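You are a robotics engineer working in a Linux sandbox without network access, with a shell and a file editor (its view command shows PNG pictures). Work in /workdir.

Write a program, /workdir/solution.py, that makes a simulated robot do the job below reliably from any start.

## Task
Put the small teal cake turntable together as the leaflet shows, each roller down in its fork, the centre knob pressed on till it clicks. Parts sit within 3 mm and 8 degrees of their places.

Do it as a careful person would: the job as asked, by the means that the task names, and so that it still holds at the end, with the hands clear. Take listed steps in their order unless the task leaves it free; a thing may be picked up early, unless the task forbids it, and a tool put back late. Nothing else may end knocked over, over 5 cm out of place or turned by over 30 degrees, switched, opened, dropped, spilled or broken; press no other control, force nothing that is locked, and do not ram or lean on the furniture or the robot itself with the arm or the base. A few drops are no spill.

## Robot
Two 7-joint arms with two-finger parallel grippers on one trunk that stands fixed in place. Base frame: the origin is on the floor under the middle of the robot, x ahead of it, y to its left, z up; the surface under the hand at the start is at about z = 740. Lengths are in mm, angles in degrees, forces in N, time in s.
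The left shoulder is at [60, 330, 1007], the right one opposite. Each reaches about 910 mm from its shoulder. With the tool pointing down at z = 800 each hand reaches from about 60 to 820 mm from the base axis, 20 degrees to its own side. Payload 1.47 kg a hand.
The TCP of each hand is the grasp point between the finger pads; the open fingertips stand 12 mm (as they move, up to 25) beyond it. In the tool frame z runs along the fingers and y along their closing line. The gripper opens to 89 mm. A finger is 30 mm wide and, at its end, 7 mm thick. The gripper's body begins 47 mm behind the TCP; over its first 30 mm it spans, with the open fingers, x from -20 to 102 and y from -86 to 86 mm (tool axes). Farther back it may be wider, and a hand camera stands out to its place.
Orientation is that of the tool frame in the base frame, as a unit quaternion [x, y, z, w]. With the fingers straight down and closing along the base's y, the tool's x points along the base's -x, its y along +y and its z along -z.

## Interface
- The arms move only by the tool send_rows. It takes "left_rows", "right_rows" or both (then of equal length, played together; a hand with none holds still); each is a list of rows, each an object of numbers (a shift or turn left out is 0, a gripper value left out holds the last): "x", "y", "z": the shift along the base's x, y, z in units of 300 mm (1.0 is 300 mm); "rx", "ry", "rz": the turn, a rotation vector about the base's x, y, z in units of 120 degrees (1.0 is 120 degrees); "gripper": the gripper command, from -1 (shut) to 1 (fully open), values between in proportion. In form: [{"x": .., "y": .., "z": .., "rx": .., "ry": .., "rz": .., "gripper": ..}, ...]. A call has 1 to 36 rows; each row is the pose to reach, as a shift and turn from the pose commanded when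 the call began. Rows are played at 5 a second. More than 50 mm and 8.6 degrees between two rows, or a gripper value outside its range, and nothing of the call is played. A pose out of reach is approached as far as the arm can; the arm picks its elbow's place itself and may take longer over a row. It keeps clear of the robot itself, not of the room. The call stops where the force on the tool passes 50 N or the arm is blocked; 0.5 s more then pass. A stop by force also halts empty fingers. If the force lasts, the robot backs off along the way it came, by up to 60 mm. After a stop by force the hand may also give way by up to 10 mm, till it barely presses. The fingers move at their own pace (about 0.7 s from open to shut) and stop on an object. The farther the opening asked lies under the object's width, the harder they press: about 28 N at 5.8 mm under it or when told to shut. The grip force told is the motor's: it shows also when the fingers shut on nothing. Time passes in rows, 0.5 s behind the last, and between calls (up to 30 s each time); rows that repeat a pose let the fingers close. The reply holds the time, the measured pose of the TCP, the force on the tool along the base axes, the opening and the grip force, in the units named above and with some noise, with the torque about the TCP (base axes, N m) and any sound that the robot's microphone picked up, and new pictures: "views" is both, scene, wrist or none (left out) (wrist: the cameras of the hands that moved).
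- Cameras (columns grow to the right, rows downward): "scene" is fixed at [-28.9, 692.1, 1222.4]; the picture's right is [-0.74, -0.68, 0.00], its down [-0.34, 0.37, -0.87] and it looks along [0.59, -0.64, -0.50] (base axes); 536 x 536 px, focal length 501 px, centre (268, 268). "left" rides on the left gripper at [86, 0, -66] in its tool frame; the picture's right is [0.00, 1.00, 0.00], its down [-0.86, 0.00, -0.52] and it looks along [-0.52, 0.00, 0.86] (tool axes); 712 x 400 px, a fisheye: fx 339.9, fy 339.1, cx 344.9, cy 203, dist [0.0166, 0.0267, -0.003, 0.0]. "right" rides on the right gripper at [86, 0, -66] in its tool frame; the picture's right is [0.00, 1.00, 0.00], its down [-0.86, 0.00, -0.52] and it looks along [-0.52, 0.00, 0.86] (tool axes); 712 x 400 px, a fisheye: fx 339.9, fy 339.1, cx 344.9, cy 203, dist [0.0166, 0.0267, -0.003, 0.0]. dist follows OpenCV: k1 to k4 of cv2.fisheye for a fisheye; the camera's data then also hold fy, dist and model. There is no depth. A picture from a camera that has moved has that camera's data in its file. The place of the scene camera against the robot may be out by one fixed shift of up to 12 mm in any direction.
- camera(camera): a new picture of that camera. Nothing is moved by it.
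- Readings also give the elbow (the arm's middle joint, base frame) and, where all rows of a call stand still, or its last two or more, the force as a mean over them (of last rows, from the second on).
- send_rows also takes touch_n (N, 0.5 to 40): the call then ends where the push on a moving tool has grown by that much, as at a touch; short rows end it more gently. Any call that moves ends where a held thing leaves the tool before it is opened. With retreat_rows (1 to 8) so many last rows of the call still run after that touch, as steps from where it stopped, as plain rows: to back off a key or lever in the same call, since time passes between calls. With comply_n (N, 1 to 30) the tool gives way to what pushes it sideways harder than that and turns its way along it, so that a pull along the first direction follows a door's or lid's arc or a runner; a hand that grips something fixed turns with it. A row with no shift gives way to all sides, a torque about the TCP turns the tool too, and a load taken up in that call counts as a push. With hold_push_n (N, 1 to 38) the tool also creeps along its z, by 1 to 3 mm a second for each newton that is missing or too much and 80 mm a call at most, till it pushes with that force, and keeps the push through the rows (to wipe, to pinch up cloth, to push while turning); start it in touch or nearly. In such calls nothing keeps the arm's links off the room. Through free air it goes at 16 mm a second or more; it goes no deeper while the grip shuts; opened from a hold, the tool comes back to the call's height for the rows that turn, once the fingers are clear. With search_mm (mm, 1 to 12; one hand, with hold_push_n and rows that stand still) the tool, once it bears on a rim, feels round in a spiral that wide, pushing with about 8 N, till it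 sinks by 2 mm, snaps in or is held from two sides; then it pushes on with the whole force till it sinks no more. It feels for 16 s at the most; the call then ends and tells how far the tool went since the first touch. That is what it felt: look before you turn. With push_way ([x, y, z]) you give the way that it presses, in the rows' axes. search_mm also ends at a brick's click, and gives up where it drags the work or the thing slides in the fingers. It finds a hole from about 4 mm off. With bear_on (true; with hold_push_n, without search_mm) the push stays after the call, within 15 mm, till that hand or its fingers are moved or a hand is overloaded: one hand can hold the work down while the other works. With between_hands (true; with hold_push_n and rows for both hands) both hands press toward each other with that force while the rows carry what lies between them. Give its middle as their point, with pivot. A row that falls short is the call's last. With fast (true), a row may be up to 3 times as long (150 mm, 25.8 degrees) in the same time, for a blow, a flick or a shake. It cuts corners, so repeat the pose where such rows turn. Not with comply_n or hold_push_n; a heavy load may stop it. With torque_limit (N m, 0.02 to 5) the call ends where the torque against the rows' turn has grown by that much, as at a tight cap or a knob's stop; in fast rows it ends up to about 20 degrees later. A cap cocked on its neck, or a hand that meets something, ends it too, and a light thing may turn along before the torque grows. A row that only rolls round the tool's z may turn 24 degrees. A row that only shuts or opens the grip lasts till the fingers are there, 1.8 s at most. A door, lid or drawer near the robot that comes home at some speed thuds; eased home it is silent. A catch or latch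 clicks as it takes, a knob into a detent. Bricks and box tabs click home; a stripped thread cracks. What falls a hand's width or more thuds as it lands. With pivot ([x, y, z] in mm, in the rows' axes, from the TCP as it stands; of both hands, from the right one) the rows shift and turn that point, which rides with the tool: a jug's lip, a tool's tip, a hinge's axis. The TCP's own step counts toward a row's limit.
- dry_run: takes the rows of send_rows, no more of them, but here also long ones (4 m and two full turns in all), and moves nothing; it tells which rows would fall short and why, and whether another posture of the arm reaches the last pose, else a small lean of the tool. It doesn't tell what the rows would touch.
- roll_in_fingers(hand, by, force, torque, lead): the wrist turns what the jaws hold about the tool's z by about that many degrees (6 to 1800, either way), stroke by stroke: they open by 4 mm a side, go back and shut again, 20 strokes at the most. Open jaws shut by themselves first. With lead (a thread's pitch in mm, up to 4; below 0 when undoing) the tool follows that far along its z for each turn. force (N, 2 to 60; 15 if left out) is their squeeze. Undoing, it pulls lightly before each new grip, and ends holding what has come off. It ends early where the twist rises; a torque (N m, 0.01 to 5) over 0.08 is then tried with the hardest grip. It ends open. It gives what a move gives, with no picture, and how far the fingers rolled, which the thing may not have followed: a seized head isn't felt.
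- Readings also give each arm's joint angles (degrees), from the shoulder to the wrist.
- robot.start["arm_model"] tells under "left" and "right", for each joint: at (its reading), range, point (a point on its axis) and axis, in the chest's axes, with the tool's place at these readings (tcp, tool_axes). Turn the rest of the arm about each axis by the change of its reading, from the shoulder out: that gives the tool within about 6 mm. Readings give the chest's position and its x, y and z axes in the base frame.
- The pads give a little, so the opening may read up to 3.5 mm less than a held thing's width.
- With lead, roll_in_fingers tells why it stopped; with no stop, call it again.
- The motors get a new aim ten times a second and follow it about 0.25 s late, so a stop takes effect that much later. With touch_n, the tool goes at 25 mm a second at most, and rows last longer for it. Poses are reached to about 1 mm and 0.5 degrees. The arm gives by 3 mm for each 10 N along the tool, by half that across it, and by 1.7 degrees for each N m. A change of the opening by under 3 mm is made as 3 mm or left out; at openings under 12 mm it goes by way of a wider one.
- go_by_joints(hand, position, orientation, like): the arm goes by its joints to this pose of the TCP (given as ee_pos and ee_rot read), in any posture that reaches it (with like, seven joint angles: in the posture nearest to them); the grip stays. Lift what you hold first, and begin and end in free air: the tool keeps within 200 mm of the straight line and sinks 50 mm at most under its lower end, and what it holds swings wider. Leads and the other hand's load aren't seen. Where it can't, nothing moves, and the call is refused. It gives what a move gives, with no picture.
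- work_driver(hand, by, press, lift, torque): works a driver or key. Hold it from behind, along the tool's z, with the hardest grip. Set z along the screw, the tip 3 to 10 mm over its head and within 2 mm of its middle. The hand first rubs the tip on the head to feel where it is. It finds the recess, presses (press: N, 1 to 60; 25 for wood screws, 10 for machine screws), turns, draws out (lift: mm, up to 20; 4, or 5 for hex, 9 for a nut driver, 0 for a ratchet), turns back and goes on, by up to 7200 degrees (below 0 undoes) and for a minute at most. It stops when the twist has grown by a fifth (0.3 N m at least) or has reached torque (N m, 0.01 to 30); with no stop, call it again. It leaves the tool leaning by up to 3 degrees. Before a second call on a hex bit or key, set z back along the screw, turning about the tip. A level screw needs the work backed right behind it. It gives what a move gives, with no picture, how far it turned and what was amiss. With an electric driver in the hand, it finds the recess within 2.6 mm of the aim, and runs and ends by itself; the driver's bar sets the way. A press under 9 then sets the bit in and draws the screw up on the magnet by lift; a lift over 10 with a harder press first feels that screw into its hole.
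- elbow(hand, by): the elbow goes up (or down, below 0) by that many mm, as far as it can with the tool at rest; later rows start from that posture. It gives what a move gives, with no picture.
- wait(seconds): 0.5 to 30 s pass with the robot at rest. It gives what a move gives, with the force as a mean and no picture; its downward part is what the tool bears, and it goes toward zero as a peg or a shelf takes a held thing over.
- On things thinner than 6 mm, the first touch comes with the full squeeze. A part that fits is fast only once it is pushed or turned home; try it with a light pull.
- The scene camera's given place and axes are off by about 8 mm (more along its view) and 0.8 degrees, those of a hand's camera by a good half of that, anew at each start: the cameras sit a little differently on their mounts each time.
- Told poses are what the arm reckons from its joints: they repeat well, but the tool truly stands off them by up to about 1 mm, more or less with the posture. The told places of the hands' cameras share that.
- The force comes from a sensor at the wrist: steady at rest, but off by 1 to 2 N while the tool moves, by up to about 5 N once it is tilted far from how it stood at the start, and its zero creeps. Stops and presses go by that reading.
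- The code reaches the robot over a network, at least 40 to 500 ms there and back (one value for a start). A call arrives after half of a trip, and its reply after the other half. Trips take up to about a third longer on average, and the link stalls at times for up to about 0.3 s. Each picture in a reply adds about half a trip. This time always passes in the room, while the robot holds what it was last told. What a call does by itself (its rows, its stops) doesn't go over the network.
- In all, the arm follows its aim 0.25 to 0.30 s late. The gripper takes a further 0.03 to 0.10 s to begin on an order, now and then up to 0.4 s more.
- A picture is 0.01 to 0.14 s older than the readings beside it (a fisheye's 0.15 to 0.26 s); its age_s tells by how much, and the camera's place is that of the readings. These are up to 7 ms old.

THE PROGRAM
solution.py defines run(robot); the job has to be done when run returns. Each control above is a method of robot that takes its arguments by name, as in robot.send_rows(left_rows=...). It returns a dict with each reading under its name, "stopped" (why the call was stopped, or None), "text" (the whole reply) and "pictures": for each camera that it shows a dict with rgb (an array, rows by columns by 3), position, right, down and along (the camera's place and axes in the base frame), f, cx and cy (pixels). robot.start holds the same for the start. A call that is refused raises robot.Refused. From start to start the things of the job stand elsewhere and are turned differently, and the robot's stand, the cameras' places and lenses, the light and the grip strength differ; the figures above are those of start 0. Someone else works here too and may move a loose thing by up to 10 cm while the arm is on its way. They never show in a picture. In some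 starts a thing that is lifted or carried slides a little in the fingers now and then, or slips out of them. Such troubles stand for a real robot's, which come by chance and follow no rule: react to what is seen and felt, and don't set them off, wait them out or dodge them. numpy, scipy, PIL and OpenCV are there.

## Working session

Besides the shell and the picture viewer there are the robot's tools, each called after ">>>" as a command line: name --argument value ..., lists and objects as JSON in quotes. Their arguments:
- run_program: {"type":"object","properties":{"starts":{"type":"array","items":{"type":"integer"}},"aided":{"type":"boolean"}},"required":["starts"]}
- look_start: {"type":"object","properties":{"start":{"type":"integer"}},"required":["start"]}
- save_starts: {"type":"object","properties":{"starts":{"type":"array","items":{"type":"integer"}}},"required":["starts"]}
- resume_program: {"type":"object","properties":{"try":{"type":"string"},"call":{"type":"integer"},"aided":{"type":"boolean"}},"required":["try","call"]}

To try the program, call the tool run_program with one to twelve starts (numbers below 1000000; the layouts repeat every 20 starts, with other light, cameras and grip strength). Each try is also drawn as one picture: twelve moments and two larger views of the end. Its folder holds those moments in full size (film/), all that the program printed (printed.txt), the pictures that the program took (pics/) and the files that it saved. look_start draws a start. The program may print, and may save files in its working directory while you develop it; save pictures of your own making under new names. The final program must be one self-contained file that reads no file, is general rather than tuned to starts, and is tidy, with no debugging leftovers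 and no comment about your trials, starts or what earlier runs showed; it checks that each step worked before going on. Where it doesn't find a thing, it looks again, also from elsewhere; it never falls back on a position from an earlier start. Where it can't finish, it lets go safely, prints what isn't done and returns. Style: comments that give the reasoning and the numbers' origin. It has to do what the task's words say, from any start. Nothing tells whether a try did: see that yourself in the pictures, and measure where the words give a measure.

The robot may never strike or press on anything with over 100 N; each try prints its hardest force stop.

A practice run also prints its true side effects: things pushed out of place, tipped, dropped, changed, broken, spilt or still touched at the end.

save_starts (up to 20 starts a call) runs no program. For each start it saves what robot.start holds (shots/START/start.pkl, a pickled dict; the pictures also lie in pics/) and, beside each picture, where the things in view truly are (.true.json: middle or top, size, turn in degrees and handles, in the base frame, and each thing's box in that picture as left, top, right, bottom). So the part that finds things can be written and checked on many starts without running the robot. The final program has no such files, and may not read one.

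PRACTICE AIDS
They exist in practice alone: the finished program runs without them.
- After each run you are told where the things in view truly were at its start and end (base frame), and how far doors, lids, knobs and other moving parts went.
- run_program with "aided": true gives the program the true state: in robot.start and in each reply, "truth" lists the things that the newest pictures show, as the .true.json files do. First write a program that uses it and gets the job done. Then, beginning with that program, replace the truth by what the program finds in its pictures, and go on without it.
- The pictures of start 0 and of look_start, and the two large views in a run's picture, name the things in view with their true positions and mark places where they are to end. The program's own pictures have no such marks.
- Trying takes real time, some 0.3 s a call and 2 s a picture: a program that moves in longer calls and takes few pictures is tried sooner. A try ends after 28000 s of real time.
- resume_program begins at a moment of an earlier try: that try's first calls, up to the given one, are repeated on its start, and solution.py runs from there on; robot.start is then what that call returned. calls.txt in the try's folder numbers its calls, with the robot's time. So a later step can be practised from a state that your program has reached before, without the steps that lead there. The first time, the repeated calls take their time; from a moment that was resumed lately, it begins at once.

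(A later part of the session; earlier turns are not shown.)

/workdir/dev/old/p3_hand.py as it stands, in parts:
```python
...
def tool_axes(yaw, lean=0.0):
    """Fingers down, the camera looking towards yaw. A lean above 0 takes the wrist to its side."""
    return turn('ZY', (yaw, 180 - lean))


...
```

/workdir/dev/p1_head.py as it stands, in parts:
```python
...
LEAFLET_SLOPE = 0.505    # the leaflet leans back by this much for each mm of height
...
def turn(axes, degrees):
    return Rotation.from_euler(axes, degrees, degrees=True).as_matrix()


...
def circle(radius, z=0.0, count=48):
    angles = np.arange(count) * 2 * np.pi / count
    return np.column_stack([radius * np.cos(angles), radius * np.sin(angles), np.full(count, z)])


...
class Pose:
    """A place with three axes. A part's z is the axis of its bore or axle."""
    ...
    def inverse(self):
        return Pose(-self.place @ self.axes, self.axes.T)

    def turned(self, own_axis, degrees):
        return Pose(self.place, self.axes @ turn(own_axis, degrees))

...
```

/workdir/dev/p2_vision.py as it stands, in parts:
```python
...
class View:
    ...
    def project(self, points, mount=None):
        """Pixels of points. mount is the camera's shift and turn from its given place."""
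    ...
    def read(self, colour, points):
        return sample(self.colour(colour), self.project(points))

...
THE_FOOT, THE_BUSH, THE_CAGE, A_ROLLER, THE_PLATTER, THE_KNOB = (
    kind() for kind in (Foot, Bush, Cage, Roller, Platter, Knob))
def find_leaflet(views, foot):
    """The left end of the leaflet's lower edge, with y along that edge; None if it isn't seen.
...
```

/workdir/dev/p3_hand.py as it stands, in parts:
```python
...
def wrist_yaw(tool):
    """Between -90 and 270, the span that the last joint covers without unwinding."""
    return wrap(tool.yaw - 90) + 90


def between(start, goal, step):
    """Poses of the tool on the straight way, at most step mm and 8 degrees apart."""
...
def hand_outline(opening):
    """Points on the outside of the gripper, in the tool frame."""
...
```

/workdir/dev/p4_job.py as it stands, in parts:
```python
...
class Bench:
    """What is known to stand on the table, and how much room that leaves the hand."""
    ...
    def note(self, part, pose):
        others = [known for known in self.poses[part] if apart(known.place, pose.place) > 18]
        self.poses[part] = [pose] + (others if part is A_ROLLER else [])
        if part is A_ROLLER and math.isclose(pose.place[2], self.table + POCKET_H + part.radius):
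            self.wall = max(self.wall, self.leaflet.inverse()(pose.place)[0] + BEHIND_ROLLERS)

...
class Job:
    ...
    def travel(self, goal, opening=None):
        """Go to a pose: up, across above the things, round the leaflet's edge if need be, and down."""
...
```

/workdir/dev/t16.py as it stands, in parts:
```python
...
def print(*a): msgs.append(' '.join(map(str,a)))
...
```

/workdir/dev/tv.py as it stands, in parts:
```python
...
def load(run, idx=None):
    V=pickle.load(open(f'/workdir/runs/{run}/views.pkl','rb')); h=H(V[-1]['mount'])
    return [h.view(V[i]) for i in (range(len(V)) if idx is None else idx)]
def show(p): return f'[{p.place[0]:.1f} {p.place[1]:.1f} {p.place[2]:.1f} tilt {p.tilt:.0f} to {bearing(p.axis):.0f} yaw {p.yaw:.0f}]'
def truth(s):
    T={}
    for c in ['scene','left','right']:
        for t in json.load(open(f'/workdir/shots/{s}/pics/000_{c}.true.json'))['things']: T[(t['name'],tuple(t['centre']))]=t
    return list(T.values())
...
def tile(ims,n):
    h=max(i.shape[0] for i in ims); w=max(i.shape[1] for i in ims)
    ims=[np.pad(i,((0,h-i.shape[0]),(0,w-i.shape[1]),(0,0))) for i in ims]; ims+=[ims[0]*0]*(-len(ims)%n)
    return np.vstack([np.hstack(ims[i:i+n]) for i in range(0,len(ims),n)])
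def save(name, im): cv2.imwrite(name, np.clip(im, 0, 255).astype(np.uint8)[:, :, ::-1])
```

```bash
cd /workdir; python3 - <<'E'
import cv2, glob, numpy as np
fs=sorted(glob.glob('runs/024_start5/film/*.png'))
ims=[cv2.imread(f) for f in fs]; print(ims[0].shape)
E
sed -n 344,470p runs/024_start5/log.txt | cut -c1-210
```

```text
(400, 640, 3)
## Trying again, as FORCED DROP of roller at 46.
510.7 l n0 {'seconds': 2} at [487.2 179.6 838.4] yaw 31 lean 0 f [-0.3  0.7 -0.2] w 14.8 j [-2, 8, 21, 131, -5, 42, -126] 
511.8 l n2  at [488.  179.5 845.1] yaw 31 lean 0 f [-0.3  0.6  0.1] w 14.8 j [-2, 8, 21, 130, -4, 43, -127] 
514.9 l n12  at [370.3 300.2 970.1] yaw 31 lean 0 f [-0.1  0.6 -0.2] w 14.8 j [-5, -32, 9, 145, 5, 66, -149] 
516.9 l n0 {'hand': 'left', 'position': [420.0, 400.0, 970.0], 'orientation': [-0.13002950065171942, 0.9876721143508956, -0.011376107230962204, -0.0864101132863835], 'like': [43, -18, -50, 126, -13, 76, -165]} 
520.6 l n15  at [440.7 124.  897.5] yaw 85 lean -0 f [-0.1  0.5 -0.4] w 14.8 j [46, -2, -18, 131, -1, 51, -66] 
522.1 l n1  at [440.8 124.1 897.5] yaw 85 lean -0 f [-0.2  0.6 -0.4] w 88.4 j [46, -2, -18, 131, -1, 51, -66] 
    view 78
526.1 l n10  at [463.9 133.6 897.7] yaw 135 lean 0 f [-0.5  0.6 -0.1] w 88.4 j [44, 1, -18, 128, 1, 52, -20] 
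    view 79
##   follow foot [ 0.1 -0.2  0. ] 0.52
##   on spindle? cage [-0.1  0.1 -0. ] 31 0.83
##   in fork? [2.3 0.5 0.4] 2 0.13
##   in fork? [0.7 0.2 1.8] 0 0.0
##   in fork? [-0.6 -0.2  1.9] 0 0.12
##   in fork? [-1.2 -1.2  6.7] 3 0.03
##   in fork? [-1.5  1.2  3.8] 2 0.03
## roller  527
530.0 l n7  at [493.3 175.3 835.5] yaw 145 lean -0 f [-0.5  0.3  0.1] w 88.4 j [40, 10, -20, 129, 5, 42, -19] 
    view 80
534.1 l n10  at [488.3 171.8 835.9] yaw 95 lean 0 f [-0.3  0.5 -0.2] w 88.4 j [34, 9, -14, 130, 3, 42, -67] 
    view 81
538.4 l n7  at [516.3 221.5 841. ] yaw 65 lean -0 f [-0.5  0.5  0.1] w 88.4 j [31, 11, -18, 127, 5, 43, -105] 
    view 82
541.8 l n7  at [500.5 189.4 830.2] yaw 65 lean 24 f [-0.5  0.3  0.2] w 88.4 j [45, 13, -19, 128, -29, 44, -66] 
    view 83
##   found roller [519.2 228.6 751.5 tilt 90 to 10 yaw 10]
##   grip 23 room 8 yaw 10 lean 0 [ 7.  -0.  22.1]
545.2 l n1  at [500.5 189.3 830.4] yaw 65 lean 24 f [-0.6  0.3  0.2] w 32.5 j [45, 13, -19, 128, -29, 44, -67] 
548.3 l n12  at [525.9 232.3 802.2] yaw 10 lean -0 f [-0.6  0.6 -0.5] w 32.5 j [27, 16, -17, 128, 20, 36, -176] 
    view 84
##   last look [-0.1  0.1 -0. ] 1.0
550.5 l n1  at [524.8 232.3 795.1] yaw 10 lean -0 f [-0.3  0.4 -0.2] w 32.5 j [26, 16, -16, 129, 20, 34, -176] 
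552.4 l n6 {'touch_n': 6} at [525.6 232.8 773.6] yaw 10 lean -0 f [-0.4  0.5  0. ] w 32.5 j [21, 19, -10, 129, 20, 31, -176] 
554.2 l n1  at [525.5 232.8 773.5] yaw 10 lean -0 f [-0.5  0.4 -0.2] w 22.0 j [21, 19, -10, 129, 20, 31, -176] 
##   gripped 22.0 [0.  0.3 0. ]
555.4 l n3  at [526.5 232.9 806.7] yaw 10 lean -0 f [-0.1  0.5  0. ] w 22.0 j [21, 15, -11, 128, 16, 36, -173] 
557.3 l n6  at [494.  183.5 840.9] yaw 31 lean 0 f [-0.3  0.7  0.1] w 34.0 j [32, 8, -13, 130, 3, 42, -132] 
558.4 l n1  at [494.1 183.5 840.9] yaw 31 lean 0 f [-0.2  0.6  0. ] w 15.2 j [32, 8, -13, 130, 3, 42, -132] 
## Trying again, as FORCED DROP of roller at 8.
561.0 l n0 {'seconds': 2} at [494.1 183.5 840.9] yaw 31 lean 0 f [-0.3  0.7  0.1] w 15.2 j [32, 8, -13, 130, 3, 42, -132] 
562.1 l n2  at [494.1 183.5 844.9] yaw 31 lean 0 f [-0.3  0.4 -0.1] w 15.2 j [32, 8, -13, 129, 2, 43, -132] 
564.4 l n8  at [423.9 132.8 898.1] yaw 45 lean 0 f [-0.2  0.1 -0.2] w 15.2 j [37, -6, -8, 135, -1, 50, -105] 
565.8 l n1  at [424.  132.8 898.2] yaw 45 lean 0 f [-0.2  0.1 -0.2] w 88.8 j [37, -6, -8, 135, -1, 50, -105] 
    view 85
569.9 l n10  at [415.4 154.9 898. ] yaw -5 lean 0 f [-0.3  0.2 -0.1] w 88.8 j [38, -9, -12, 138, -2, 50, -157] 
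    view 86
##   follow foot [0.1 0.1 0. ] 0.57
##   on spindle? cage [-0.1  0.   0.1] 31 0.87
##   in fork? [-0.2  0.6  2.3] 0 0.0
##   in fork? [-1.2  2.4 -1. ] 2 0.23
##   in fork? [ 1.7 -0.   3.3] 2 0.11
##   in fork? [ 0.1 -1.5  7.1] 2 0.06
##   in fork? [ 0.1 -0.3  0.2] 1 0.13
## roller  571
573.7 l n7  at [480.3 180.9 835.7] yaw -5 lean -0 f [-0.4  0.4 -0.1] w 88.8 j [35, 7, -15, 132, 3, 41, -167] 
    view 87
577.2 l n7  at [444.6 183.9 825.6] yaw -5 lean 24 f [-0.4  0.4  0.2] w 88.8 j [25, -3, -10, 155, -50, 6, -121] 
    view 88
582.2 l n10  at [506.  341.1 840.9] yaw 15 lean -0 f [-0.7  0.3 -0.3] w 88.8 j [24, 7, -26, 132, 5, 42, -170] 
    view 89
585.7 l n7  at [470.7 333.  829.6] yaw 15 lean 24 f [-0.4  0.5  0. ] w 88.8 j [16, -4, -22, 156, -48, 7, -124] 
    view 90
##   found roller [512.6 343.3 752.0 tilt 42 to 116 yaw -259]
##   grip -27 room 17 yaw 116 lean -48 [-7.  -0.  15.6]
589.4 l n1  at [470.7 333.  829.5] yaw 15 lean 24 f [-0.4  0.3 -0.1] w 32.0 j [16, -4, -22, 156, -48, 7, -124] 
593.4 l n17  at [515.7 337.3 795.1] yaw 116 lean -0 f [-0.5  0.1 -0.1] w 32.0 j [20, 15, -20, 131, 9, 36, -72] 
    view 91
##   last look [ 0.4 -0.8 -0. ] 0.92
595.7 l n1  at [516.  336.  789.7] yaw 116 lean -0 f [-0.4  0.4 -0.1] w 32.0 j [20, 16, -20, 131, 10, 35, -72] 
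597.5 l n6 {'touch_n': 6} at [516.  336.3 775.8] yaw 116 lean -0 f [-0.5  0.3  0.3] w 32.0 j [19, 18, -19, 132, 11, 32, -73] stopped in row 6 (left hand): the force on the tool changed by as much as was asked; 
## Trying again, as the fingers met something beside the roller.
599.2 l n5  at [516.  336.1 845.3] yaw 116 lean -0 f [-0.4  0.4 -0.8] w 32.0 j [20, 8, -21, 130, 4, 43, -68] 
602.5 l n13  at [436.6 125.8 898.1] yaw 75 lean 0 f [-0.3  0.3 -0.2] w 32.0 j [34, -3, -6, 132, 0, 51, -76] 
603.8 l n1  at [436.8 125.9 898.1] yaw 75 lean 0 f [-0.3  0.2 -0.3] w 88.8 j [34, -3, -6, 132, 0, 51, -76] 
    view 92
607.8 l n10  at [418.7 141.5 898.3] yaw 25 lean 0 f [-0.6  0.3 -0.2] w 88.8 j [35, -7, -7, 137, -1, 50, -126] 
    view 93
##   follow foot [-0.1  0.1 -0. ] 0.58
##   on spindle? cage [-0.   0.1 -0.3] 31 0.89
##   in fork? [-0.   0.   0.2] 0 0.0
##   in fork? [ 0.1  0.  -1.3] 1 0.0
##   in fork? [ 0.1 -0.   5. ] 1 0.03
##   in fork? [0.9 1.1 4.5] 2 0.14
##   in fork? [ 1.8 -2.5 -0.5] 3 0.19
## roller  609
612.7 l n12  at [507.7 337.2 840.9] yaw 55 lean 0 f [-0.1  0.   0.2] w 88.8 j [20, 7, -20, 132, 4, 42, -129] 
    view 94
616.8 l n10  at [515.  335.4 841.2] yaw 105 lean -0 f [-0.6  0.3  0.1] w 88.8 j [27, 9, -28, 130, 6, 42, -80] 
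    view 95
##   found roller [513.0 342.8 751.7 tilt 42 to 118 yaw -258]
##   grip -35 room 13 yaw 118 lean -48 [-7.  -0.  15.6]
620.1 l n1  at [515.1 335.4 841.4] yaw 105 lean -0 f [-0.6  0.2  0.2] w 32.0 j [26, 9, -28, 130, 6, 42, -80] 
622.0 l n6  at [516.6 336.7 795.7] yaw 118 lean -0 f [-0.1  0.  -0.2] w 32.0 j [25, 15, -26, 131, 11, 36, -71] 
    view 96
##   last look [ 0.  -0.1  0. ] 0.94
624.2 l n1  at [516.5 336.9 789.5] yaw 118 lean -0 f [-0.3 -0.1  0.1] w 32.0 j [25, 16, -25, 131, 12, 34, -71] 
626.3 l n6 {'touch_n': 6} at [516.5 336.5 769. ] yaw 118 lean 0 f [-0.5  0.   0.3] w 32.0 j [23, 19, -23, 131, 14, 32, -73] stopped in row 6 (left hand): the force on the tool changed by as much as was asked; t
627.9 l n1  at [516.6 336.5 769.4] yaw 118 lean -0 f [-0.2  0.   0. ] w 22.0 j [23, 19, -23, 131, 14, 32, -73] 
##   gripped 22.0 [ 0.3 -0.   2. ]
629.0 l n2  at [515.8 336.6 794.4] yaw 118 lean 0 f [-0.6  0.  -0.3] w 22.0 j [24, 15, -25, 131, 11, 35, -71] 
633.5 l n19  at [343.8  36.5 780. ] yaw 40 lean -48 f [-0.7  0.1 -0.2] w 22.0 j [30, 24, -4, 126, 50, 66, -150] 
635.4 l n5 {'touch_n': 4} at [343.9  36.8 769.2] yaw 40 lean -48 f [-0.3  0.5  0.4] w 22.0 j [30, 26, -4, 126, 50, 65, -152] stopped in row 5 (left hand): the force on the tool changed by as much as was asked; 
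636.4 l n1  at [343.8  36.8 769.1] yaw 40 lean -48 f [-0.5  0.3 -0.1] w 30.0 j [30, 26, -4, 126, 50, 65, -152] 
638.1 l n5  at [344.   37.  848.4] yaw 40 lean -47 f [-0.4  0.2 -0.1] w 30.0 j [29, 15, -4, 126, 46, 72, -143] 
640.8 l n10  at [418.5 141.1 897.9] yaw 25 lean -0 f [-0.4 -0.2 -0.1] w 30.0 j [32, -7, -4, 136, 0, 51, -127] 
642.1 l n1  at [418.6 141.  897.9] yaw 25 lean -0 f [-0.4  0.   0. ] w 88.8 j [32, -7, -4, 136, 0, 51, -127] 
    view 97
646.1 l n10  at [436.3 125.9 898. ] yaw 75 lean 0 f [-0.6 -0.3 -0.2] w 88.8 j [30, -3, -1, 132, 0, 51, -76] 
    view 98
##   follow foot [ 0.  -0.1  0. ] 0.55
##   on spindle? cage [-0.1  0.   0.1] 31 0.88
##   in fork? [ 0.7 -0.8  2.4] 0 0.0
##   in fork? [ 0.4 -0.3 -1.1] 0 0.0
##   in fork? [-0.5  0.1  5.9] 1 0.11
##   in fork? [0.9 1.3 4.7] 1 0.09
##   in fork? [ 1.8 -2.3 -0.6] 3 0.26
## roller  647
650.6 l n10  at [332.6  25.4 841.5] yaw 55 lean 0 f [-0.3 -0.2 -0.1] w 88.8 j [39, 0, 9, 140, 0, 40, -77] 
    view 99
654.6 l n10  at [329.7  31.  842. ] yaw 5 lean 0 f [-0.2 -0.3 -0.3] w 88.8 j [39, -1, 9, 141, 0, 40, -127] 
    view 100
##   found roller [337.5 32.3 751.5 tilt 90 to 40 yaw 40]
##   grip 2 room 141 yaw 40 lean 0 [ 0.   0.  19.5]
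657.8 l n1  at [329.7  30.9 842.1] yaw 5 lean 0 f [-0.1 -0.3 -0.3] w 31.6 j [39, -1, 9, 141, 0, 40, -127] 
660.3 l n9  at [337.2  32.4 798.6] yaw 40 lean -0 f [-0.2 -0.3  0. ] w 31.6 j [37, 6, 10, 142, -2, 32, -92] 
    view 101
```

View /workdir/runs/024_start5/film.png

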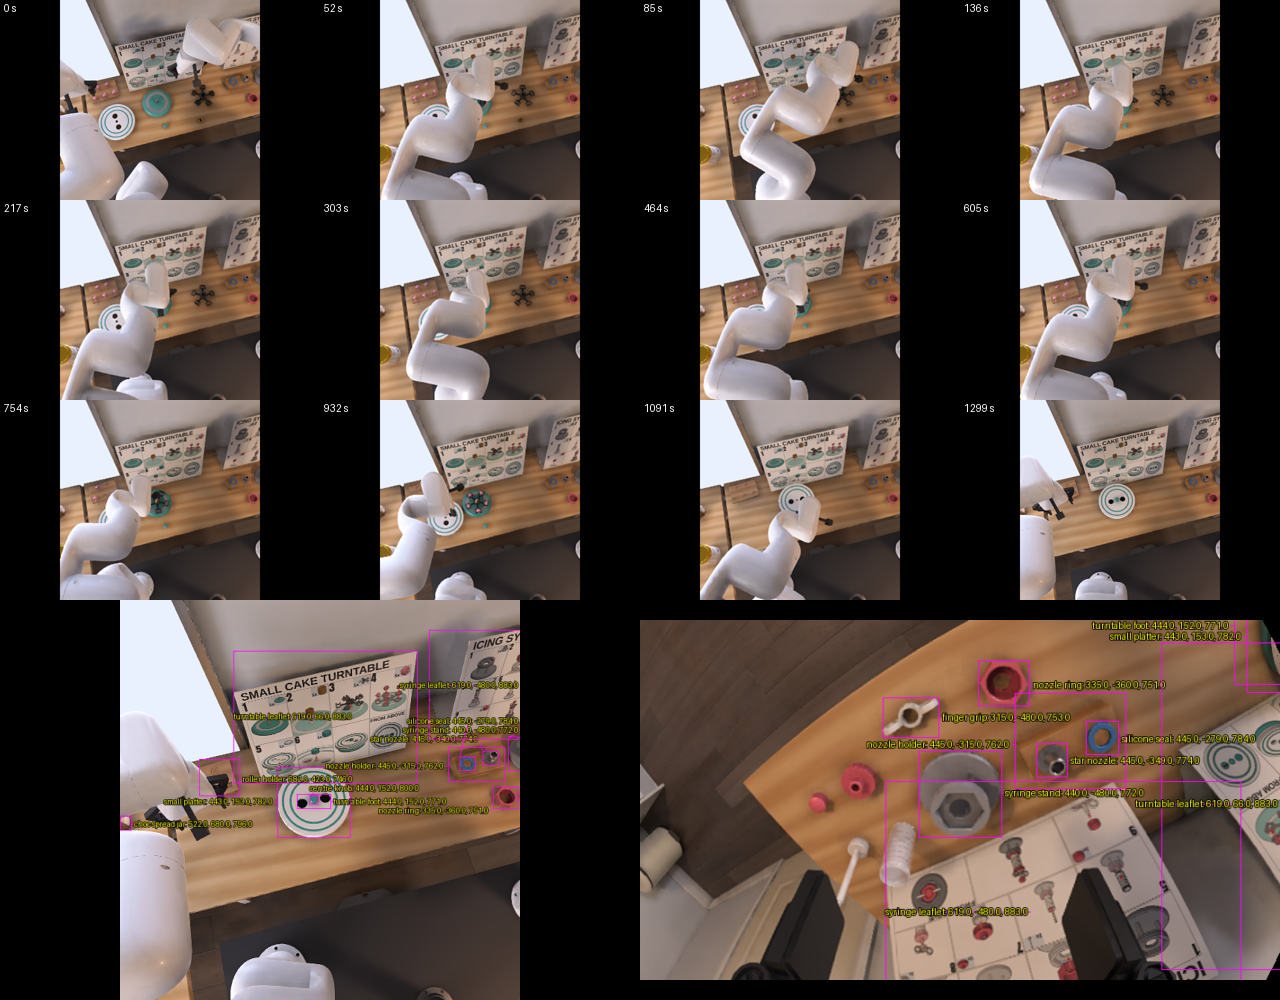

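```bash
cd /workdir; python3 - <<'E'
import cv2, glob, numpy as np
fs=sorted(glob.glob('runs/024_start5/film/*.png'))
ims=[cv2.imread(f) for f in fs]
g=[cv2.cvtColor(i,cv2.COLOR_BGR2GRAY).astype(np.float32) for i in ims]
ref=g[-1]
# patches of the leaflet in the final frame
for name,(x,y) in dict(topleft=(255,100),topright=(395,68)).items():
    t=ref[y-10:y+10,x-18:x+18]
    out=[]
    for f,i in zip(fs,g):
        s=cv2.resize(i[y-20:y+20,x-28:x+28],None,fx=4,fy=4,interpolation=cv2.INTER_CUBIC); tt=cv2.resize(t,None,fx=4,fy=4,interpolation=cv2.INTER_CUBIC)
        r=cv2.matchTemplate(s,tt,cv2.TM_CCOEFF_NORMED); _,m,_,l=cv2.minMaxLoc(r)
        out.append(f"{f.split('_')[-1][:-4]}:({l[0]/4-10:.1f},{l[1]/4-10:.1f}) {m:.2f}")
    print(name,' '.join(out))
E
```

```text
topleft 0s:(-4.0,0.5) 0.96 52s:(-4.0,0.5) 0.88 85s:(-4.0,0.5) 0.90 136s:(-4.0,0.5) 0.90 217s:(-4.0,0.5) 0.90 303s:(-4.0,0.5) 0.90 464s:(-4.0,0.5) 0.90 605s:(-4.0,0.5) 0.88 754s:(-4.0,0.5) 0.90 932s:(0.0,0.0) 0.91 1091s:(0.0,0.0) 0.91 1299s:(0.0,0.0) 1.00
topright 0s:(-7.2,-8.8) 0.22 52s:(-3.2,1.8) 0.93 85s:(-3.2,1.8) 0.94 136s:(-3.2,1.8) 0.93 217s:(-3.2,1.8) 0.93 303s:(-3.2,1.8) 0.93 464s:(-3.2,1.8) 0.93 605s:(-3.2,1.8) 0.92 754s:(-3.2,1.8) 0.93 932s:(0.2,0.5) 0.93 1091s:(0.2,0.5) 0.93 1299s:(0.0,0.0) 1.00
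```

```bash
cd /workdir; sed -n 528,665p runs/024_start5/log.txt | grep -v -e 'in fork' -e 'on spindle' | cut -c1-170; python3 - <<'E'
exec(open('/workdir/dev/tv.py').read())
for t in truth(5):
    if any(k in t['name'] for k in ('leaflet','holder','roller')): print(t['name'],t['centre'],t.get('size'),t.get('turn', t.get('yaw')))
E
```

```text
## roller  730
734.0 l n15  at [574.2 380.4 838. ] yaw 25 lean 24 f [-0.5 -0.6 -0.1] w 88.8 j [23, 12, -28, 137, -17, 11, -142] 
    view 111
737.3 l n6  at [588.8 441.9 845.9] yaw 15 lean 12 f [-0.5 -0.2  0. ] w 88.8 j [-13, 15, 1, 123, -2, 30, -175] 
    view 112
##   found roller [613.4 398.6 759.5 tilt 90 to 6 yaw 6]
##   grip 19 room 12 yaw 6 lean 10 [ 6. -0. 21.]
740.5 l n1  at [588.8 441.9 845.7] yaw 15 lean 12 f [-1.  -0.2 -0.3] w 32.0 j [-13, 16, 1, 123, -2, 29, -175] 
742.5 l n7  at [615.7 399.  809.1] yaw 6 lean 10 f [-0.4 -0.2 -0.3] w 31.6 j [-25, 25, 18, 117, -14, 30, -172] 
    view 113
##   last look [ 0.1  0.1 -0. ] 1.0
744.8 l n1  at [615.7 399.  803.2] yaw 6 lean 10 f [-0.6 -0.1 -0.4] w 31.6 j [-25, 26, 18, 117, -14, 30, -172] 
746.6 l n6 {'touch_n': 6} at [615.4 398.8 780.9] yaw 6 lean 10 f [-0.5 -0.2  0.3] w 31.6 j [-28, 29, 22, 117, -21, 28, -167] 
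748.2 l n1  at [615.3 398.9 780.9] yaw 6 lean 10 f [-0.5  0.   0. ] w 22.0 j [-28, 29, 22, 117, -21, 28, -167] 
##   gripped 22.0 [-0.4 -0.  -0.3]
749.3 l n2  at [615.2 398.6 796.8] yaw 6 lean 10 f [-0.6 -0.2 -0.3] w 22.0 j [-29, 27, 23, 117, -20, 29, -168] 
754.5 l n22  at [409.5 256.2 822.4] yaw 106 lean 10 f [-1.   0.1 -0.5] w 22.0 j [-121, 4, 137, 146, -16, 43, -46] 
757.3 l n11  at [390.4 157.7 839.9] yaw 175 lean 10 f [-0.3 -0.3 -0.5] w 22.0 j [-110, 0, 135, 138, 5, 51, 17] 
    view 114
##   follow foot [ 0.2 -0.  -0. ] 0.55
763.2 l n19 {'touch_n': 6} at [390.1 158.6 795.9] yaw 175 lean 10 f [-0.7 -0.1 -0.4] w 22.0 j [-109, -8, 135, 140, 14, 44, 10] 
##   lowered [0.  0.7 2.7] [-0.7 -0.1 -0.4]
764.3 l n1  at [390.  158.6 796. ] yaw 174 lean 10 f [-0.8 -0.2 -0.2] w 30.0 j [-109, -8, 135, 140, 14, 44, 10] 
766.0 l n4  at [389.7 157.8 847.4] yaw 175 lean 10 f [-0.8 -0.3 -0.6] w 30.0 j [-106, 2, 132, 138, 3, 52, 19] 
768.8 l n11  at [370.4 300.5 970.3] yaw 175 lean 10 f [-0.6 -0.3 -0.3] w 30.0 j [-123, 33, 137, 136, -20, 80, 20] 
773.6 l n0 {'hand': 'left', 'position': [420.0, 400.0, 970.0], 'orientation': [-0.13002950065171942, 0.9876721143508956, -0.011376107230962204, -0.0864101132863835], 'lik
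777.1 l n14  at [418.8 140.4 898.1] yaw 25 lean 0 f [-0.8  0.  -0.5] w 30.0 j [53, -8, -25, 137, -4, 50, -124] 
778.4 l n1  at [418.8 140.6 898.1] yaw 25 lean 0 f [-0.9  0.1 -0.3] w 88.4 j [53, -8, -25, 137, -4, 50, -124] 
    view 115
782.4 l n10  at [437.3 126.3 898.7] yaw 75 lean 0 f [-0.7 -0.1 -0.4] w 88.4 j [50, -3, -21, 132, -2, 51, -76] 
    view 116
##   follow foot [-0.2  0.1 -0. ] 0.59
## roller  784
788.5 l n18  at [545.9 465.9 848.5] yaw 75 lean 0 f [-0.7 -0.1 -0.3] w 88.4 j [22, 19, -40, 118, 16, 48, -132] 
    view 117
792.6 l n10  at [553.2 467.6 849.2] yaw 125 lean 0 f [-0.6 -0.2 -0.4] w 88.4 j [29, 24, -48, 116, 22, 50, -86] 
    view 118
##   found roller [548.4 473.9 759.5 tilt 90 to 5 yaw 5]
##   grip 6 room 12 yaw 185 lean 0 [ 0.   0.  19.5]
796.0 l n1  at [553.2 467.6 849.3] yaw 125 lean 0 f [-0.7 -0.3 -0.3] w 32.5 j [29, 24, -48, 116, 22, 50, -86] 
799.0 l n12  at [548.1 474.  806.7] yaw 185 lean -0 f [-0.7 -0.4  0.2] w 32.5 j [34, 33, -54, 117, 37, 48, -37] 
    view 119
##   last look [ 0.4 -0.2  0. ] 1.0
801.3 l n1  at [549.3 474.2 801.1] yaw 185 lean -0 f [-0.6 -0.4 -0.3] w 32.5 j [34, 34, -54, 117, 37, 48, -37] 
803.1 l n6 {'touch_n': 6} at [548.3 473.7 779.3] yaw 185 lean -0 f [-0.7 -0.3 -0.2] w 32.5 j [32, 36, -51, 117, 40, 45, -39] 
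804.7 l n1  at [548.2 473.7 779.4] yaw 185 lean -0 f [-0.8 -0.2 -0.1] w 22.0 j [32, 36, -51, 117, 40, 45, -39] 
##   gripped 22.0 [-0.6 -0.   0.4]
805.8 l n2  at [548.9 473.2 795.5] yaw 185 lean -0 f [-0.5  0.  -0.4] w 22.0 j [34, 35, -53, 117, 39, 47, -38] 
810.3 l n19  at [422.8 106.1 838.8] yaw 66 lean 0 f [-0.4 -0.4 -0.2] w 22.0 j [69, 4, -37, 136, 4, 41, -85] 
    view 120
##   follow foot [0.1 0.1 0. ] 0.56
816.2 l n19 {'touch_n': 6} at [423.6 106.3 794. ] yaw 67 lean 0 f [-1.1 -0.3 -0.4] w 22.0 j [70, 12, -38, 137, 14, 34, -92] 
##   lowered [0.4 0.2 2.4] [-1.1 -0.3 -0.4]
817.7 l n1  at [423.5 106.2 794.1] yaw 67 lean 0 f [-0.8 -0.3 -0.4] w 30.0 j [70, 12, -38, 137, 14, 34, -92] 
819.2 l n4  at [423.4 105.9 845.3] yaw 67 lean 0 f [-0.7 -0.7 -0.5] w 30.0 j [72, 4, -40, 136, 3, 42, -84] 
821.1 l n6  at [436.8 126.4 898.1] yaw 75 lean -0 f [-0.7 -0.3 -0.4] w 30.0 j [70, -4, -41, 132, -3, 50, -74] 
822.6 l n1  at [436.8 126.4 898. ] yaw 75 lean -0 f [-0.8 -0.4 -0.4] w 88.8 j [70, -4, -41, 132, -3, 50, -74] 
    view 121
826.6 l n10  at [418.2 141.4 897.8] yaw 25 lean 0 f [-0.7 -0.2 -0.3] w 88.8 j [75, -10, -46, 137, -10, 51, -120] 
    view 122
##   follow foot [-0.  -0.4 -0. ] 0.61
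## roller  828
832.5 l n17  at [585.2 441.4 846. ] yaw 25 lean 12 f [-0.7 -0.3 -0.3] w 88.8 j [22, 18, -34, 123, 14, 31, -176] 
    view 123
836.2 l n8  at [584.1 416.8 838.4] yaw 55 lean 24 f [-0.8 -0.1 -0.1] w 88.8 j [48, 24, -53, 128, -1, 23, -125] 
    view 124
##   found roller [608.3 451.9 759.5 tilt 90 to 3 yaw 3]
##   grip 26 room 12 yaw 3 lean 0 [-7.   0.  19.5]
839.1 l n1  at [584.  416.8 838.3] yaw 55 lean 24 f [-1.  -0.7  0.1] w 31.6 j [48, 24, -53, 129, -1, 22, -125] 
842.2 l n12  at [601.5 451.1 807.3] yaw 3 lean 0 f [-0.6 -0.6  0.3] w 31.6 j [-44, 33, 35, 107, -24, 48, -174] 
    view 125
##   last look [ 0.1  0.4 -0. ] 1.0
844.5 l n1  at [601.5 451.9 801. ] yaw 3 lean 0 f [-0.5  0.  -0.2] w 31.6 j [-44, 34, 34, 107, -25, 47, -173] 
846.4 l n6 {'touch_n': 6} at [601.  452.8 778.8] yaw 3 lean 0 f [-0.8  0.7 -0.1] w 31.6 j [-42, 36, 33, 107, -27, 45, -172] 
848.0 l n1  at [600.8 452.1 778.7] yaw 3 lean 0 f [-0.6  0.  -0.2] w 22.0 j [-42, 36, 33, 107, -27, 45, -172] 
##   gripped 22.0 [-0.6  0.1 -0.3]
849.0 l n2  at [601.2 452.2 795.1] yaw 3 lean 0 f [-0.4 -0.2 -0.6] w 22.0 j [-43, 34, 34, 107, -26, 46, -173] 
854.2 l n22  at [489.2 114.8 837.1] yaw 139 lean -0 f [-1.3  0.  -0.4] w 22.0 j [-5, 14, 32, 125, -11, 43, -6] 
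855.1 l n1  at [489.3 114.4 837.1] yaw 139 lean -0 f [-0.9 -0.3 -0.4] w 22.0 j [-5, 15, 32, 125, -11, 43, -7] 
    view 126
##   follow foot [0.5 0.3 0. ] 0.41
860.9 l n19 {'touch_n': 6} at [488.7 115.  793.8] yaw 139 lean -0 f [-0.7  0.  -0.2] w 22.0 j [-3, 20, 30, 126, -16, 38, -3] 
##   lowered [-0.5  0.2  2.8] [-0.7  0.  -0.2]
862.0 l n1  at [488.7 114.9 793.9] yaw 139 lean -0 f [-0.7  0.  -0.1] w 30.0 j [-3, 20, 30, 126, -16, 38, -3] 
863.4 l n4  at [487.8 115.  845.1] yaw 139 lean -0 f [-0.8 -0.3 -0.4] w 30.0 j [-5, 13, 32, 125, -10, 44, -8] 
866.9 l n14  at [369.8 299.4 970.1] yaw 139 lean -0 f [-0.5 -0.2 -0.3] w 30.0 j [-14, -33, 17, 145, 10, 67, -45] 
870.1 l n0 {'hand': 'left', 'position': [420.0, 400.0, 970.0], 'orientation': [-0.13002950065171942, 0.9876721143508956, -0.011376107230962204, -0.0864101132863835], 'lik
873.6 l n14  at [418.8 141.2 899.1] yaw 25 lean -0 f [-0.8 -0.3 -0.4] w 30.0 j [53, -8, -25, 137, -4, 50, -124] 
874.9 l n1  at [418.8 141.1 899. ] yaw 25 lean -0 f [-0.8 -0.3 -0.6] w 88.8 j [53, -8, -25, 137, -4, 50, -124] 
    view 127
878.9 l n10  at [436.9 126.4 898.1] yaw 75 lean 0 f [-1.1 -0.3 -0.4] w 88.8 j [50, -3, -21, 132, -1, 50, -76] 
    view 128
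##   follow foot [-0.4  0.1 -0. ] 0.59
## platter  880
884.1 l n13  at [373.3 354.5 891.4] yaw 55 lean -0 f [-0.6 -0.2 -0.3] w 88.8 j [34, -31, -38, 153, -23, 54, -111] 
    view 129
888.1 l n10  at [401.8 349.1 890.9] yaw 105 lean -0 f [-0.7 -0.2 -0.3] w 88.8 j [28, -22, -30, 149, -14, 51, -67] 
    view 130
##   found platter [393.1 382.6 758.5 tilt 0 to 179 yaw -82]
##   grip 12 room 55 yaw 98 lean -35 [-13.7   0.   19.8]
891.0 l n1  at [401.8 349.2 890.9] yaw 105 lean -0 f [-0.7 -0.3 -0.4] w 44.4 j [28, -22, -30, 149, -14, 51, -67] 
893.5 l n9  at [393.1 382.5 810.9] yaw 98 lean -35 f [-0.2 -0.3 -0.6] w 44.4 j [66, -21, -94, 149, 18, 43, -123] 
    view 131
##   last look [-0.2 -0.3  0. ] 0.93
895.7 l n1  at [393.  382.8 804.9] yaw 98 lean -35 f [-0.8  0.  -0.3] w 44.4 j [68, -22, -97, 149, 17, 42, -123] 
897.6 l n6 {'touch_n': 6} at [392.9 382.6 782.2] yaw 97 lean -35 f [-0.5  0.  -0.3] w 44.4 j [77, -25, -106, 149, 14, 38, -123] 
898.6 l n1  at [393.2 383.1 783.2] yaw 97 lean -35 f [-1.2  1.8  3.8] w 34.0 j [77, -25, -106, 149, 14, 38, -123] 
##   gripped 34.0 [0.3 0.7 0.5]
899.7 l n2  at [392.7 382.9 807.6] yaw 97 lean -35 f [-0.5  0.4 -3.1] w 34.0 j [68, -21, -96, 149, 18, 43, -124] 
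902.2 l n9  at [429.  222.5 860. ] yaw 65 lean -35 f [-0.2  0.4 -0.3] w 45.6 j [102, -22, -99, 135, 12, 56, -120] 
903.3 l n1  at [429.2 222.  860.3] yaw 64 lean -35 f [-0.5  0.2 -0.3] w 26.4 j [102, -22, -100, 135, 12, 56, -120] 
## Trying again, as FORCED DROP of platter at 109.
905.9 l n0 {'seconds': 2} at [429.1 222.  860.2] yaw 64 lean -35 f [-0.5  0.2 -0.3] w 26.4 j [102, -22, -100, 135, 12, 56, -120] 
908.4 l n9  at [369.5 300.2 969.5] yaw 64 lean -35 f [-0.7  0.  -0.3] w 26.4 j [55, -34, -61, 135, 3, 78, -114] 
910.2 l n0 {'hand': 'left', 'position': [420.0, 400.0, 970.0], 'orientation': [-0.13002950065171942, 0.9876721143508956, -0.011376107230962204, -0.0864101132863835], 'lik
913.9 l n15  at [440.5 124.9 898.2] yaw 85 lean -0 f [-0.7 -0.1  0. ] w 26.4 j [46, -2, -18, 132, -1, 50, -66] 
915.2 l n1  at [440.5 125.  898.2] yaw 85 lean -0 f [-0.7  0.1  0. ] w 88.8 j [46, -2, -18, 132, -1, 50, -66] 
roller cage [421.0, -102.0, 749.0] [123.0, 129.0, 18.0] 56.0
turntable roller [548.0, 473.0, 759.0] [22.0, 22.0, 26.0] -85.0
turntable roller [553.0, 419.0, 759.0] [22.0, 22.0, 26.0] -85.0
turntable roller [557.0, 365.0, 759.0] [22.0, 22.0, 26.0] -85.0
turntable roller [608.0, 451.0, 759.0] [22.0, 22.0, 26.0] -85.0
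turntable roller [613.0, 397.0, 759.0] [22.0, 22.0, 26.0] -85.0
turntable leaflet [619.0, 75.0, 883.0] [420.0, 145.0, 287.0] -90.0
roller holder [582.0, 422.0, 746.0] [150.0, 100.0, 12.0] -85.0
nozzle holder [445.0, -315.0, 762.0] [130.0, 60.0, 44.0] -90.0
```

```bash
cd /workdir; cat > dev/t21.py <<'E'
exec(open('/workdir/dev/tv.py').read())
import sys
run=sys.argv[1]
V=load(run)
# redraw the leaflet's plane; compare with the first view that shows much of it
c=np.array([float(a) for a in sys.argv[2:4]])  # x of lower edge, y of left edge
ys=np.arange(-200,10,1.0); zs=np.arange(0,120,1.0)
P=np.array([[[c[0]+0.505*z, c[1]+y, 740+z] for y in ys[::-1]] for z in zs[::-1]])
ref=None
for i,v in enumerate(V):
    px=v.project(P).astype(np.float32); free=cv2.remap(v.free,px,None,cv2.INTER_NEAREST)
    front=(v.place-P[0,0])@np.array([-1,0,0.505])
    if free.mean()<0.6 or front<60: continue
    im=cv2.remap(v.rgb.mean(axis=2),px,None,cv2.INTER_LINEAR); im=(im-cv2.GaussianBlur(im,(0,0),5))*cv2.erode(free,np.ones((11,11)))
    if ref is None: ref=im
    r=cv2.matchTemplate(im,ref[10:-10,20:-20],cv2.TM_CCOEFF_NORMED); _,m,_,l=cv2.minMaxLoc(r)
    if m>0.35: print(i, l[0]-20,l[1]-10,round(m,2),end=' | ')
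E
python3 dev/t21.py 024_start5 546.5 285
```

```text
0 0 0 1.0 | 1 -4 0 0.6 | 2 -9 0 0.66 | 7 -13 1 0.47 | 11 -12 -2 0.58 | 12 -10 -2 0.56 | 14 -13 -2 0.43 | 35 -14 -2 0.51 | 36 -9 -3 0.5 | 38 -9 -7 0.37 | 40 -10 -6 0.39 | 42 -9 -3 0.5 | 43 -14 -2 0.52 | 48 -12 -2 0.56 | 60 -14 -2 0.51 | 61 -9 -3 0.51 | 67 -9 -3 0.51 | 68 -13 -2 0.5 | 73 -12 -2 0.57 | 85 -14 -2 0.51 | 86 -9 -3 0.51 | 93 -12 -2 0.58 | 97 -11 -2 0.58 | 103 -12 -2 0.55 | 110 -11 -2 0.57 | 115 -11 -2 0.58 | 122 -11 -2 0.57 | 127 -3 -2 0.56 | 135 -6 1 0.47 | 144 -5 -1 0.45 | 145 0 -2 0.4 | 146 2 -2 0.57 | 147 -2 -1 0.41 | 148 4 1 0.55 | 149 0 -2 0.52 | 150 -5 -1 0.5 | 151 7 -3 0.58 | 155 -3 -2 0.47 | 168 -4 -2 0.36 | 187 -2 -2 0.48 | 188 -2 -2 0.47 | 
```

```bash
cd /workdir; cat dev/t16.py; grep -n -A3 '^8[45][0-9]' runs/024_start5/calls.txt | head -5; awk '$0 ~ /84[5-9]\.|85[0-9]\./' runs/024_start5/calls.txt | cut -c1-400 | head -20; head -5 runs/024_start5/calls.txt | cut -c1-300
```

```text
# offline planner check with a kinematic mock hand
from tv import *
import sys
exec(open('p3_hand.py').read()+open('p4_job.py').read())
_p=print; msgs=[]; DEBUG=len(sys.argv)<3
def print(*a): msgs.append(' '.join(map(str,a)))
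class Mock:
    def __init__(s,job): s.job=job; s.aim=s.pose=HOME; s.opening=OPEN; s.least=99; s.rows=0; s.swing=99; s.far=0
    def move(s,*goals,step=40,**o):
        for g in goals:
            s.rows+=len(between(s.aim,g,step))
            for t in between(s.aim,g,2):
                s.least=min(s.least,s.true.room(t(dense(s.opening))))
                w=t(FOREARM_END)-SHOULDER; s.swing=min(s.swing,wrist_yaw(t)-bearing(w)); s.far=max(s.far,np.linalg.norm(w))
            s.aim=s.pose=g
    def grip(s,o): s.opening=o
    def look(s): return None
_d={}
def dense(o):
    if o not in _d: _d[o]=hand_outline(o)
    return _d[o]
names={'bronze bush':THE_BUSH,'roller cage':THE_CAGE,'turntable roller':A_ROLLER,'small platter':THE_PLATTER,'centre knob':THE_KNOB}
for s in map(int,sys.argv[1:]):
    T=truth(s); L=[t for t in T if t['name']=='turntable leaflet'][0]
    fr=Pose((*L['centre'][:2],740)).turned('z',L['yaw']+90)@Pose((-72.5,210,0))
    ft=[t for t in T if t['name']=='turntable foot'][0]
    job=Job.__new__(Job); job.part=job.held=None; job.mishaps=0; job.hand=h=Mock(job)
    job.bench=b=h.true=Bench(Pose((*ft['centre'][:2],760.3)),fr)
    for t in T:
        p=names.get(t['name'])
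        if p is A_ROLLER: b.note(p,b.rested(p,Pose(t['centre'],turn('ZY',(t['yaw']+90,90)))))
        elif p: b.note(p,Pose((*t['centre'][:2],740+p.below)).turned('z',t['yaw']))
    out=[]; t0=time.time()
    for p in [THE_BUSH,THE_CAGE]+[A_ROLLER]*5+[THE_PLATTER,THE_KNOB]:
        h.least=h.swing=99; h.far=0
        job.look_at(b.foot.place+15*Z,220)
        pose=min(b.poses[p],key=lambda q:apart(q.place,b.foot.place))
        job.look_at(pose.place,175+0.6*p.radius); l1,sw1=h.least,h.swing; h.least=h.swing=99
        seat=job.forks()[5-len(b.poses[p])] if p is A_ROLLER else b.seat(p)
        held=job.choose_grip(p,pose,seat); tool=pose@held.inverse()
        job.travel(tool+28*Z,p.width+10); h.move(tool); h.grip(p.width); job.part,job.held=p,held; b.forget(p,pose.place); job.rise()
        st,tl=job.placing(p,held,seat); job.travel(tl+(SPINDLE_H+10+p.below-p.seat)*Z); h.move(tl)
        job.part=None; h.grip(p.width+10)
        if p is not A_ROLLER: b.note(p,tl@held)
        job.rise()
        roll=math.degrees(math.asin(tool.axes[2,1])); lean=upright_lean(p,held)
        out.append(f"{p.name[0]}:{msgs[-1].split()[1]} look{l1:.0f}/{sw1:.0f} room{h.least:.0f}/{h.swing:.0f}"+(f" L{lean:.0f}o{held.place[0]:.0f}r{roll:.0f}" if abs(roll)+abs(lean)+abs(held.place[0])>1 and p is not THE_PLATTER else '')+(f' far{h.far:.0f}' if h.far>680 else ''))
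    _p(s,' | '.join(out),f'rows {h.rows} {time.time()-t0:.0f}s')
840:840 1284.2 s send_rows
841:841 1285.0 s send_rows
842:842 1286.1 s send_rows
843:843 1288.0 s send_rows
844:844 1289.5 s send_rows
550 846.4 s send_rows
551 848.0 s send_rows
552 849.0 s send_rows
553 854.2 s send_rows
554 855.1 s send_rows
555 856.2 s wait
556 856.4 s camera
1 3.8 s send_rows
2 10.9 s go_by_joints
3 11.8 s send_rows
4 12.7 s send_rows
5 13.8 s wait
```

```bash
cd /workdir/dev; cat > t22.py <<'E'
from tv import *
exec(open('p3_hand.py').read()+open('p4_job.py').read())
V=load('024_start5',range(10))
foot=Pose((443.6,152.9,760.8))
L=find_leaflet(V,foot); print(show(L))
class Mock:
    def __init__(s): s.opening=22
    def move(s,*goals,step=40,**o):
        way=[s.aim]
        for g in goals: way+=between(way[-1],g,step)
        s.way=way
job=Job.__new__(Job); job.mishaps=0; job.hand=h=Mock(); job.bench=b=Bench(foot,L)
b.note(THE_CAGE,Pose((443.6,152.9,769.8)).turned('z',31))
job.part=A_ROLLER; job.held=Pose((-7,0,19.5),turn('y',90))
h.aim=Pose((601.2,452.2,795.1),tool_axes(3))
job.travel(Pose((489.3,114.4,837.1),tool_axes(139)))
true=Bench(foot,Pose((546.5,285,740)))
o=hand_outline(22)
def lf(P,bb):
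    x,y,z=bb.leaflet.inverse()(P).T; g=np.maximum(0.9*(LEAFLET_SLOPE*z-x),y); return g.min(), o[g.argmin()]
for a,c in zip(h.way,h.way[1:]):
    r=[lf(t(o),true) for t in between(a,c,2)]; m=min(r,key=lambda q:q[0])
    print(c.place, round(wrist_yaw(c)), round(m[0],1), m[1], round(min(lf(t(o),b)[0] for t in between(a,c,2)),1))
E
python3 t22.py
```

```text
[547.6 286.4 740.5 tilt 0 to 0 yaw 0]
[601.2 452.2 795.1] 3 105.8 [  7.   -61.14 -48.  ] 104.4
[591.58 432.33 797.57] 11 86.0 [  7.   -61.14 -48.  ] 84.6
[581.95 412.46 800.04] 19 67.4 [  7.   -61.14 -48.  ] 66.0
[572.33 392.59 802.51] 27 48.5 [ 28. -52. -47.] 47.1
[562.71 372.72 804.98] 35 29.9 [ 28. -52. -47.] 30.7
[557.89 362.78 806.22] 39 25.9 [  7.   -61.14 -48.  ] 24.5
[553.08 352.85 807.45] 43 18.4 [  7.   -61.14 -48.  ] 17.0
[543.46 332.98 809.92] 51 14.6 [  7.   -61.14 -48.  ] 13.5
[538.65 323.04 811.16] 55 11.3 [ -7.   -61.14 -48.  ] 11.4
[533.84 313.11 812.39] 59 12.8 [ -7.   -61.14 -48.  ] 13.8
[524.21 293.24 814.86] 67 16.0 [ -7.   -61.14 -48.  ] 17.0
[519.4 283.3 816.1] 71 23.2 [ -7.   -61.14 -48.  ] 24.2
[514.59 273.36 817.34] 75 27.2 [ -7.   -61.14 -48.  ] 28.2
[504.96 253.49 819.81] 83 31.4 [ -7.   -61.14 -48.  ] 32.4
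[495.34 233.62 822.28] 91 40.7 [ -7.   -61.14 -48.  ] 41.7
[485.72 213.75 825.99] 99 50.7 [  7.   -61.14 -48.  ] 51.7
[476.09 193.88 835.03] 107 61.1 [  7.   -61.14 -48.  ] 62.1
[466.47 174.01 840.53] 115 74.7 [  7.   -61.14 -48.  ] 75.7
[456.85 154.14 843.  ] 123 86.5 [ 15.   -18.    24.96] 87.5
[447.22 134.27 845.47] 131 93.4 [107. -15. -66.] 94.4
[437.6  114.4  845.47] 139 93.7 [107. -15. -66.] 94.7
[454.83 114.4  837.5 ] 139 75.0 [107. -15. -66.] 76.0
[472.07 114.4  837.5 ] 139 59.5 [107. -15. -66.] 60.5
[489.3 114.4 837.1] 139 43.8 [107. -15. -66.] 44.8
[489.3 114.4 837.1] 139 43.8 [107. -15. -66.] 44.8
[489.3 114.4 837.1] 139 43.8 [107. -15. -66.] 44.8
```

```bash
cd /workdir/dev; cat >> t22.py <<'E'
print('straight')
start=h.aim; goal=Pose((489.3,114.4,837.1),tool_axes(139))
way=[start]+between(start,goal,25); print(len(way))
for a,c in zip(way,way[1:]):
    r=[lf(t(o),true) for t in between(a,c,2)]; m=min(r,key=lambda q:q[0])
    if m[0]<40: print(c.place, round(wrist_yaw(c)), round(m[0],1), m[1], round(min(lf(t(o),b)[0] for t in between(a,c,2)),1))
E
python3 t22.py | sed -n '/straight/,$p'; grep -n "drawn_back\|def cost" -A1 ../runs/024_start5/solution.py | head -30
```

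```text
straight
18
[574.87 372.72 804.98] 35 29.1 [ 28. -52. -47.] 27.7
[568.29 352.85 807.45] 43 18.4 [  7.   -61.14 -48.  ] 17.0
[561.71 332.98 809.92] 51 4.1 [  7.   -61.14 -48.  ] 2.7
[555.12 313.11 812.39] 59 1.3 [  7.   -61.14 -48.  ] 1.2
[548.54 293.24 814.86] 67 -1.8 [ -7.   -61.14 -48.  ] -1.6
[541.96 273.36 817.34] 75 1.1 [ -7.   -61.14 -48.  ] 2.1
[535.38 253.49 819.81] 83 6.6 [ -7.   -61.14 -48.  ] 7.6
[528.79 233.62 822.28] 91 13.1 [ -7.   -61.14 -48.  ] 14.1
[522.21 213.75 824.75] 99 20.4 [  7.   -61.14 -48.  ] 21.4
[515.63 193.88 827.22] 107 27.3 [  7.   -61.14 -48.  ] 28.3
[509.05 174.01 829.69] 115 35.3 [  7.   -61.14 -48.  ] 36.3
954:        def drawn_back(tool):
955-            return tool + bench.leaflet.axes[:, 0] * min(0, -110 - bench.leaflet.inverse()(tool.place)[0])
--
965:        def cost(way):
966-            """The rows, and each 4 mm on which less than 15 mm are left, as the leaflet is thin."""
--
970:        way = min((way_by(*map(drawn_back, ends)) for ends in ((), (start,), (goal,), (start, goal))), key=cost)
971-        hand.move(*way, way[-1], goal, step=30)
```

```bash
cd /workdir/dev; cat > t23.py <<'E'
from tv import *
V=load('024_start5',[111,112,117,118,123,124,125,126])
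ims=[]
for v in V:
    im=np.clip(255*(v.rgb/255)**0.7,0,255).astype(np.uint8).copy()
    for y,c in ((285,(255,0,0)),):
        P=np.array([[546.5+0.505*z,y,740+z] for z in np.arange(0,200,8.)]+[[546.5,y-k,740] for k in np.arange(0,200,8.)])
        for u in v.project(P): cv2.circle(im,tuple(u.round().astype(int)),1,c,-1)
    ims.append(im)
save('a.png',tile(ims,2))
E
python3 t23.py
```

```text
(no output)
```

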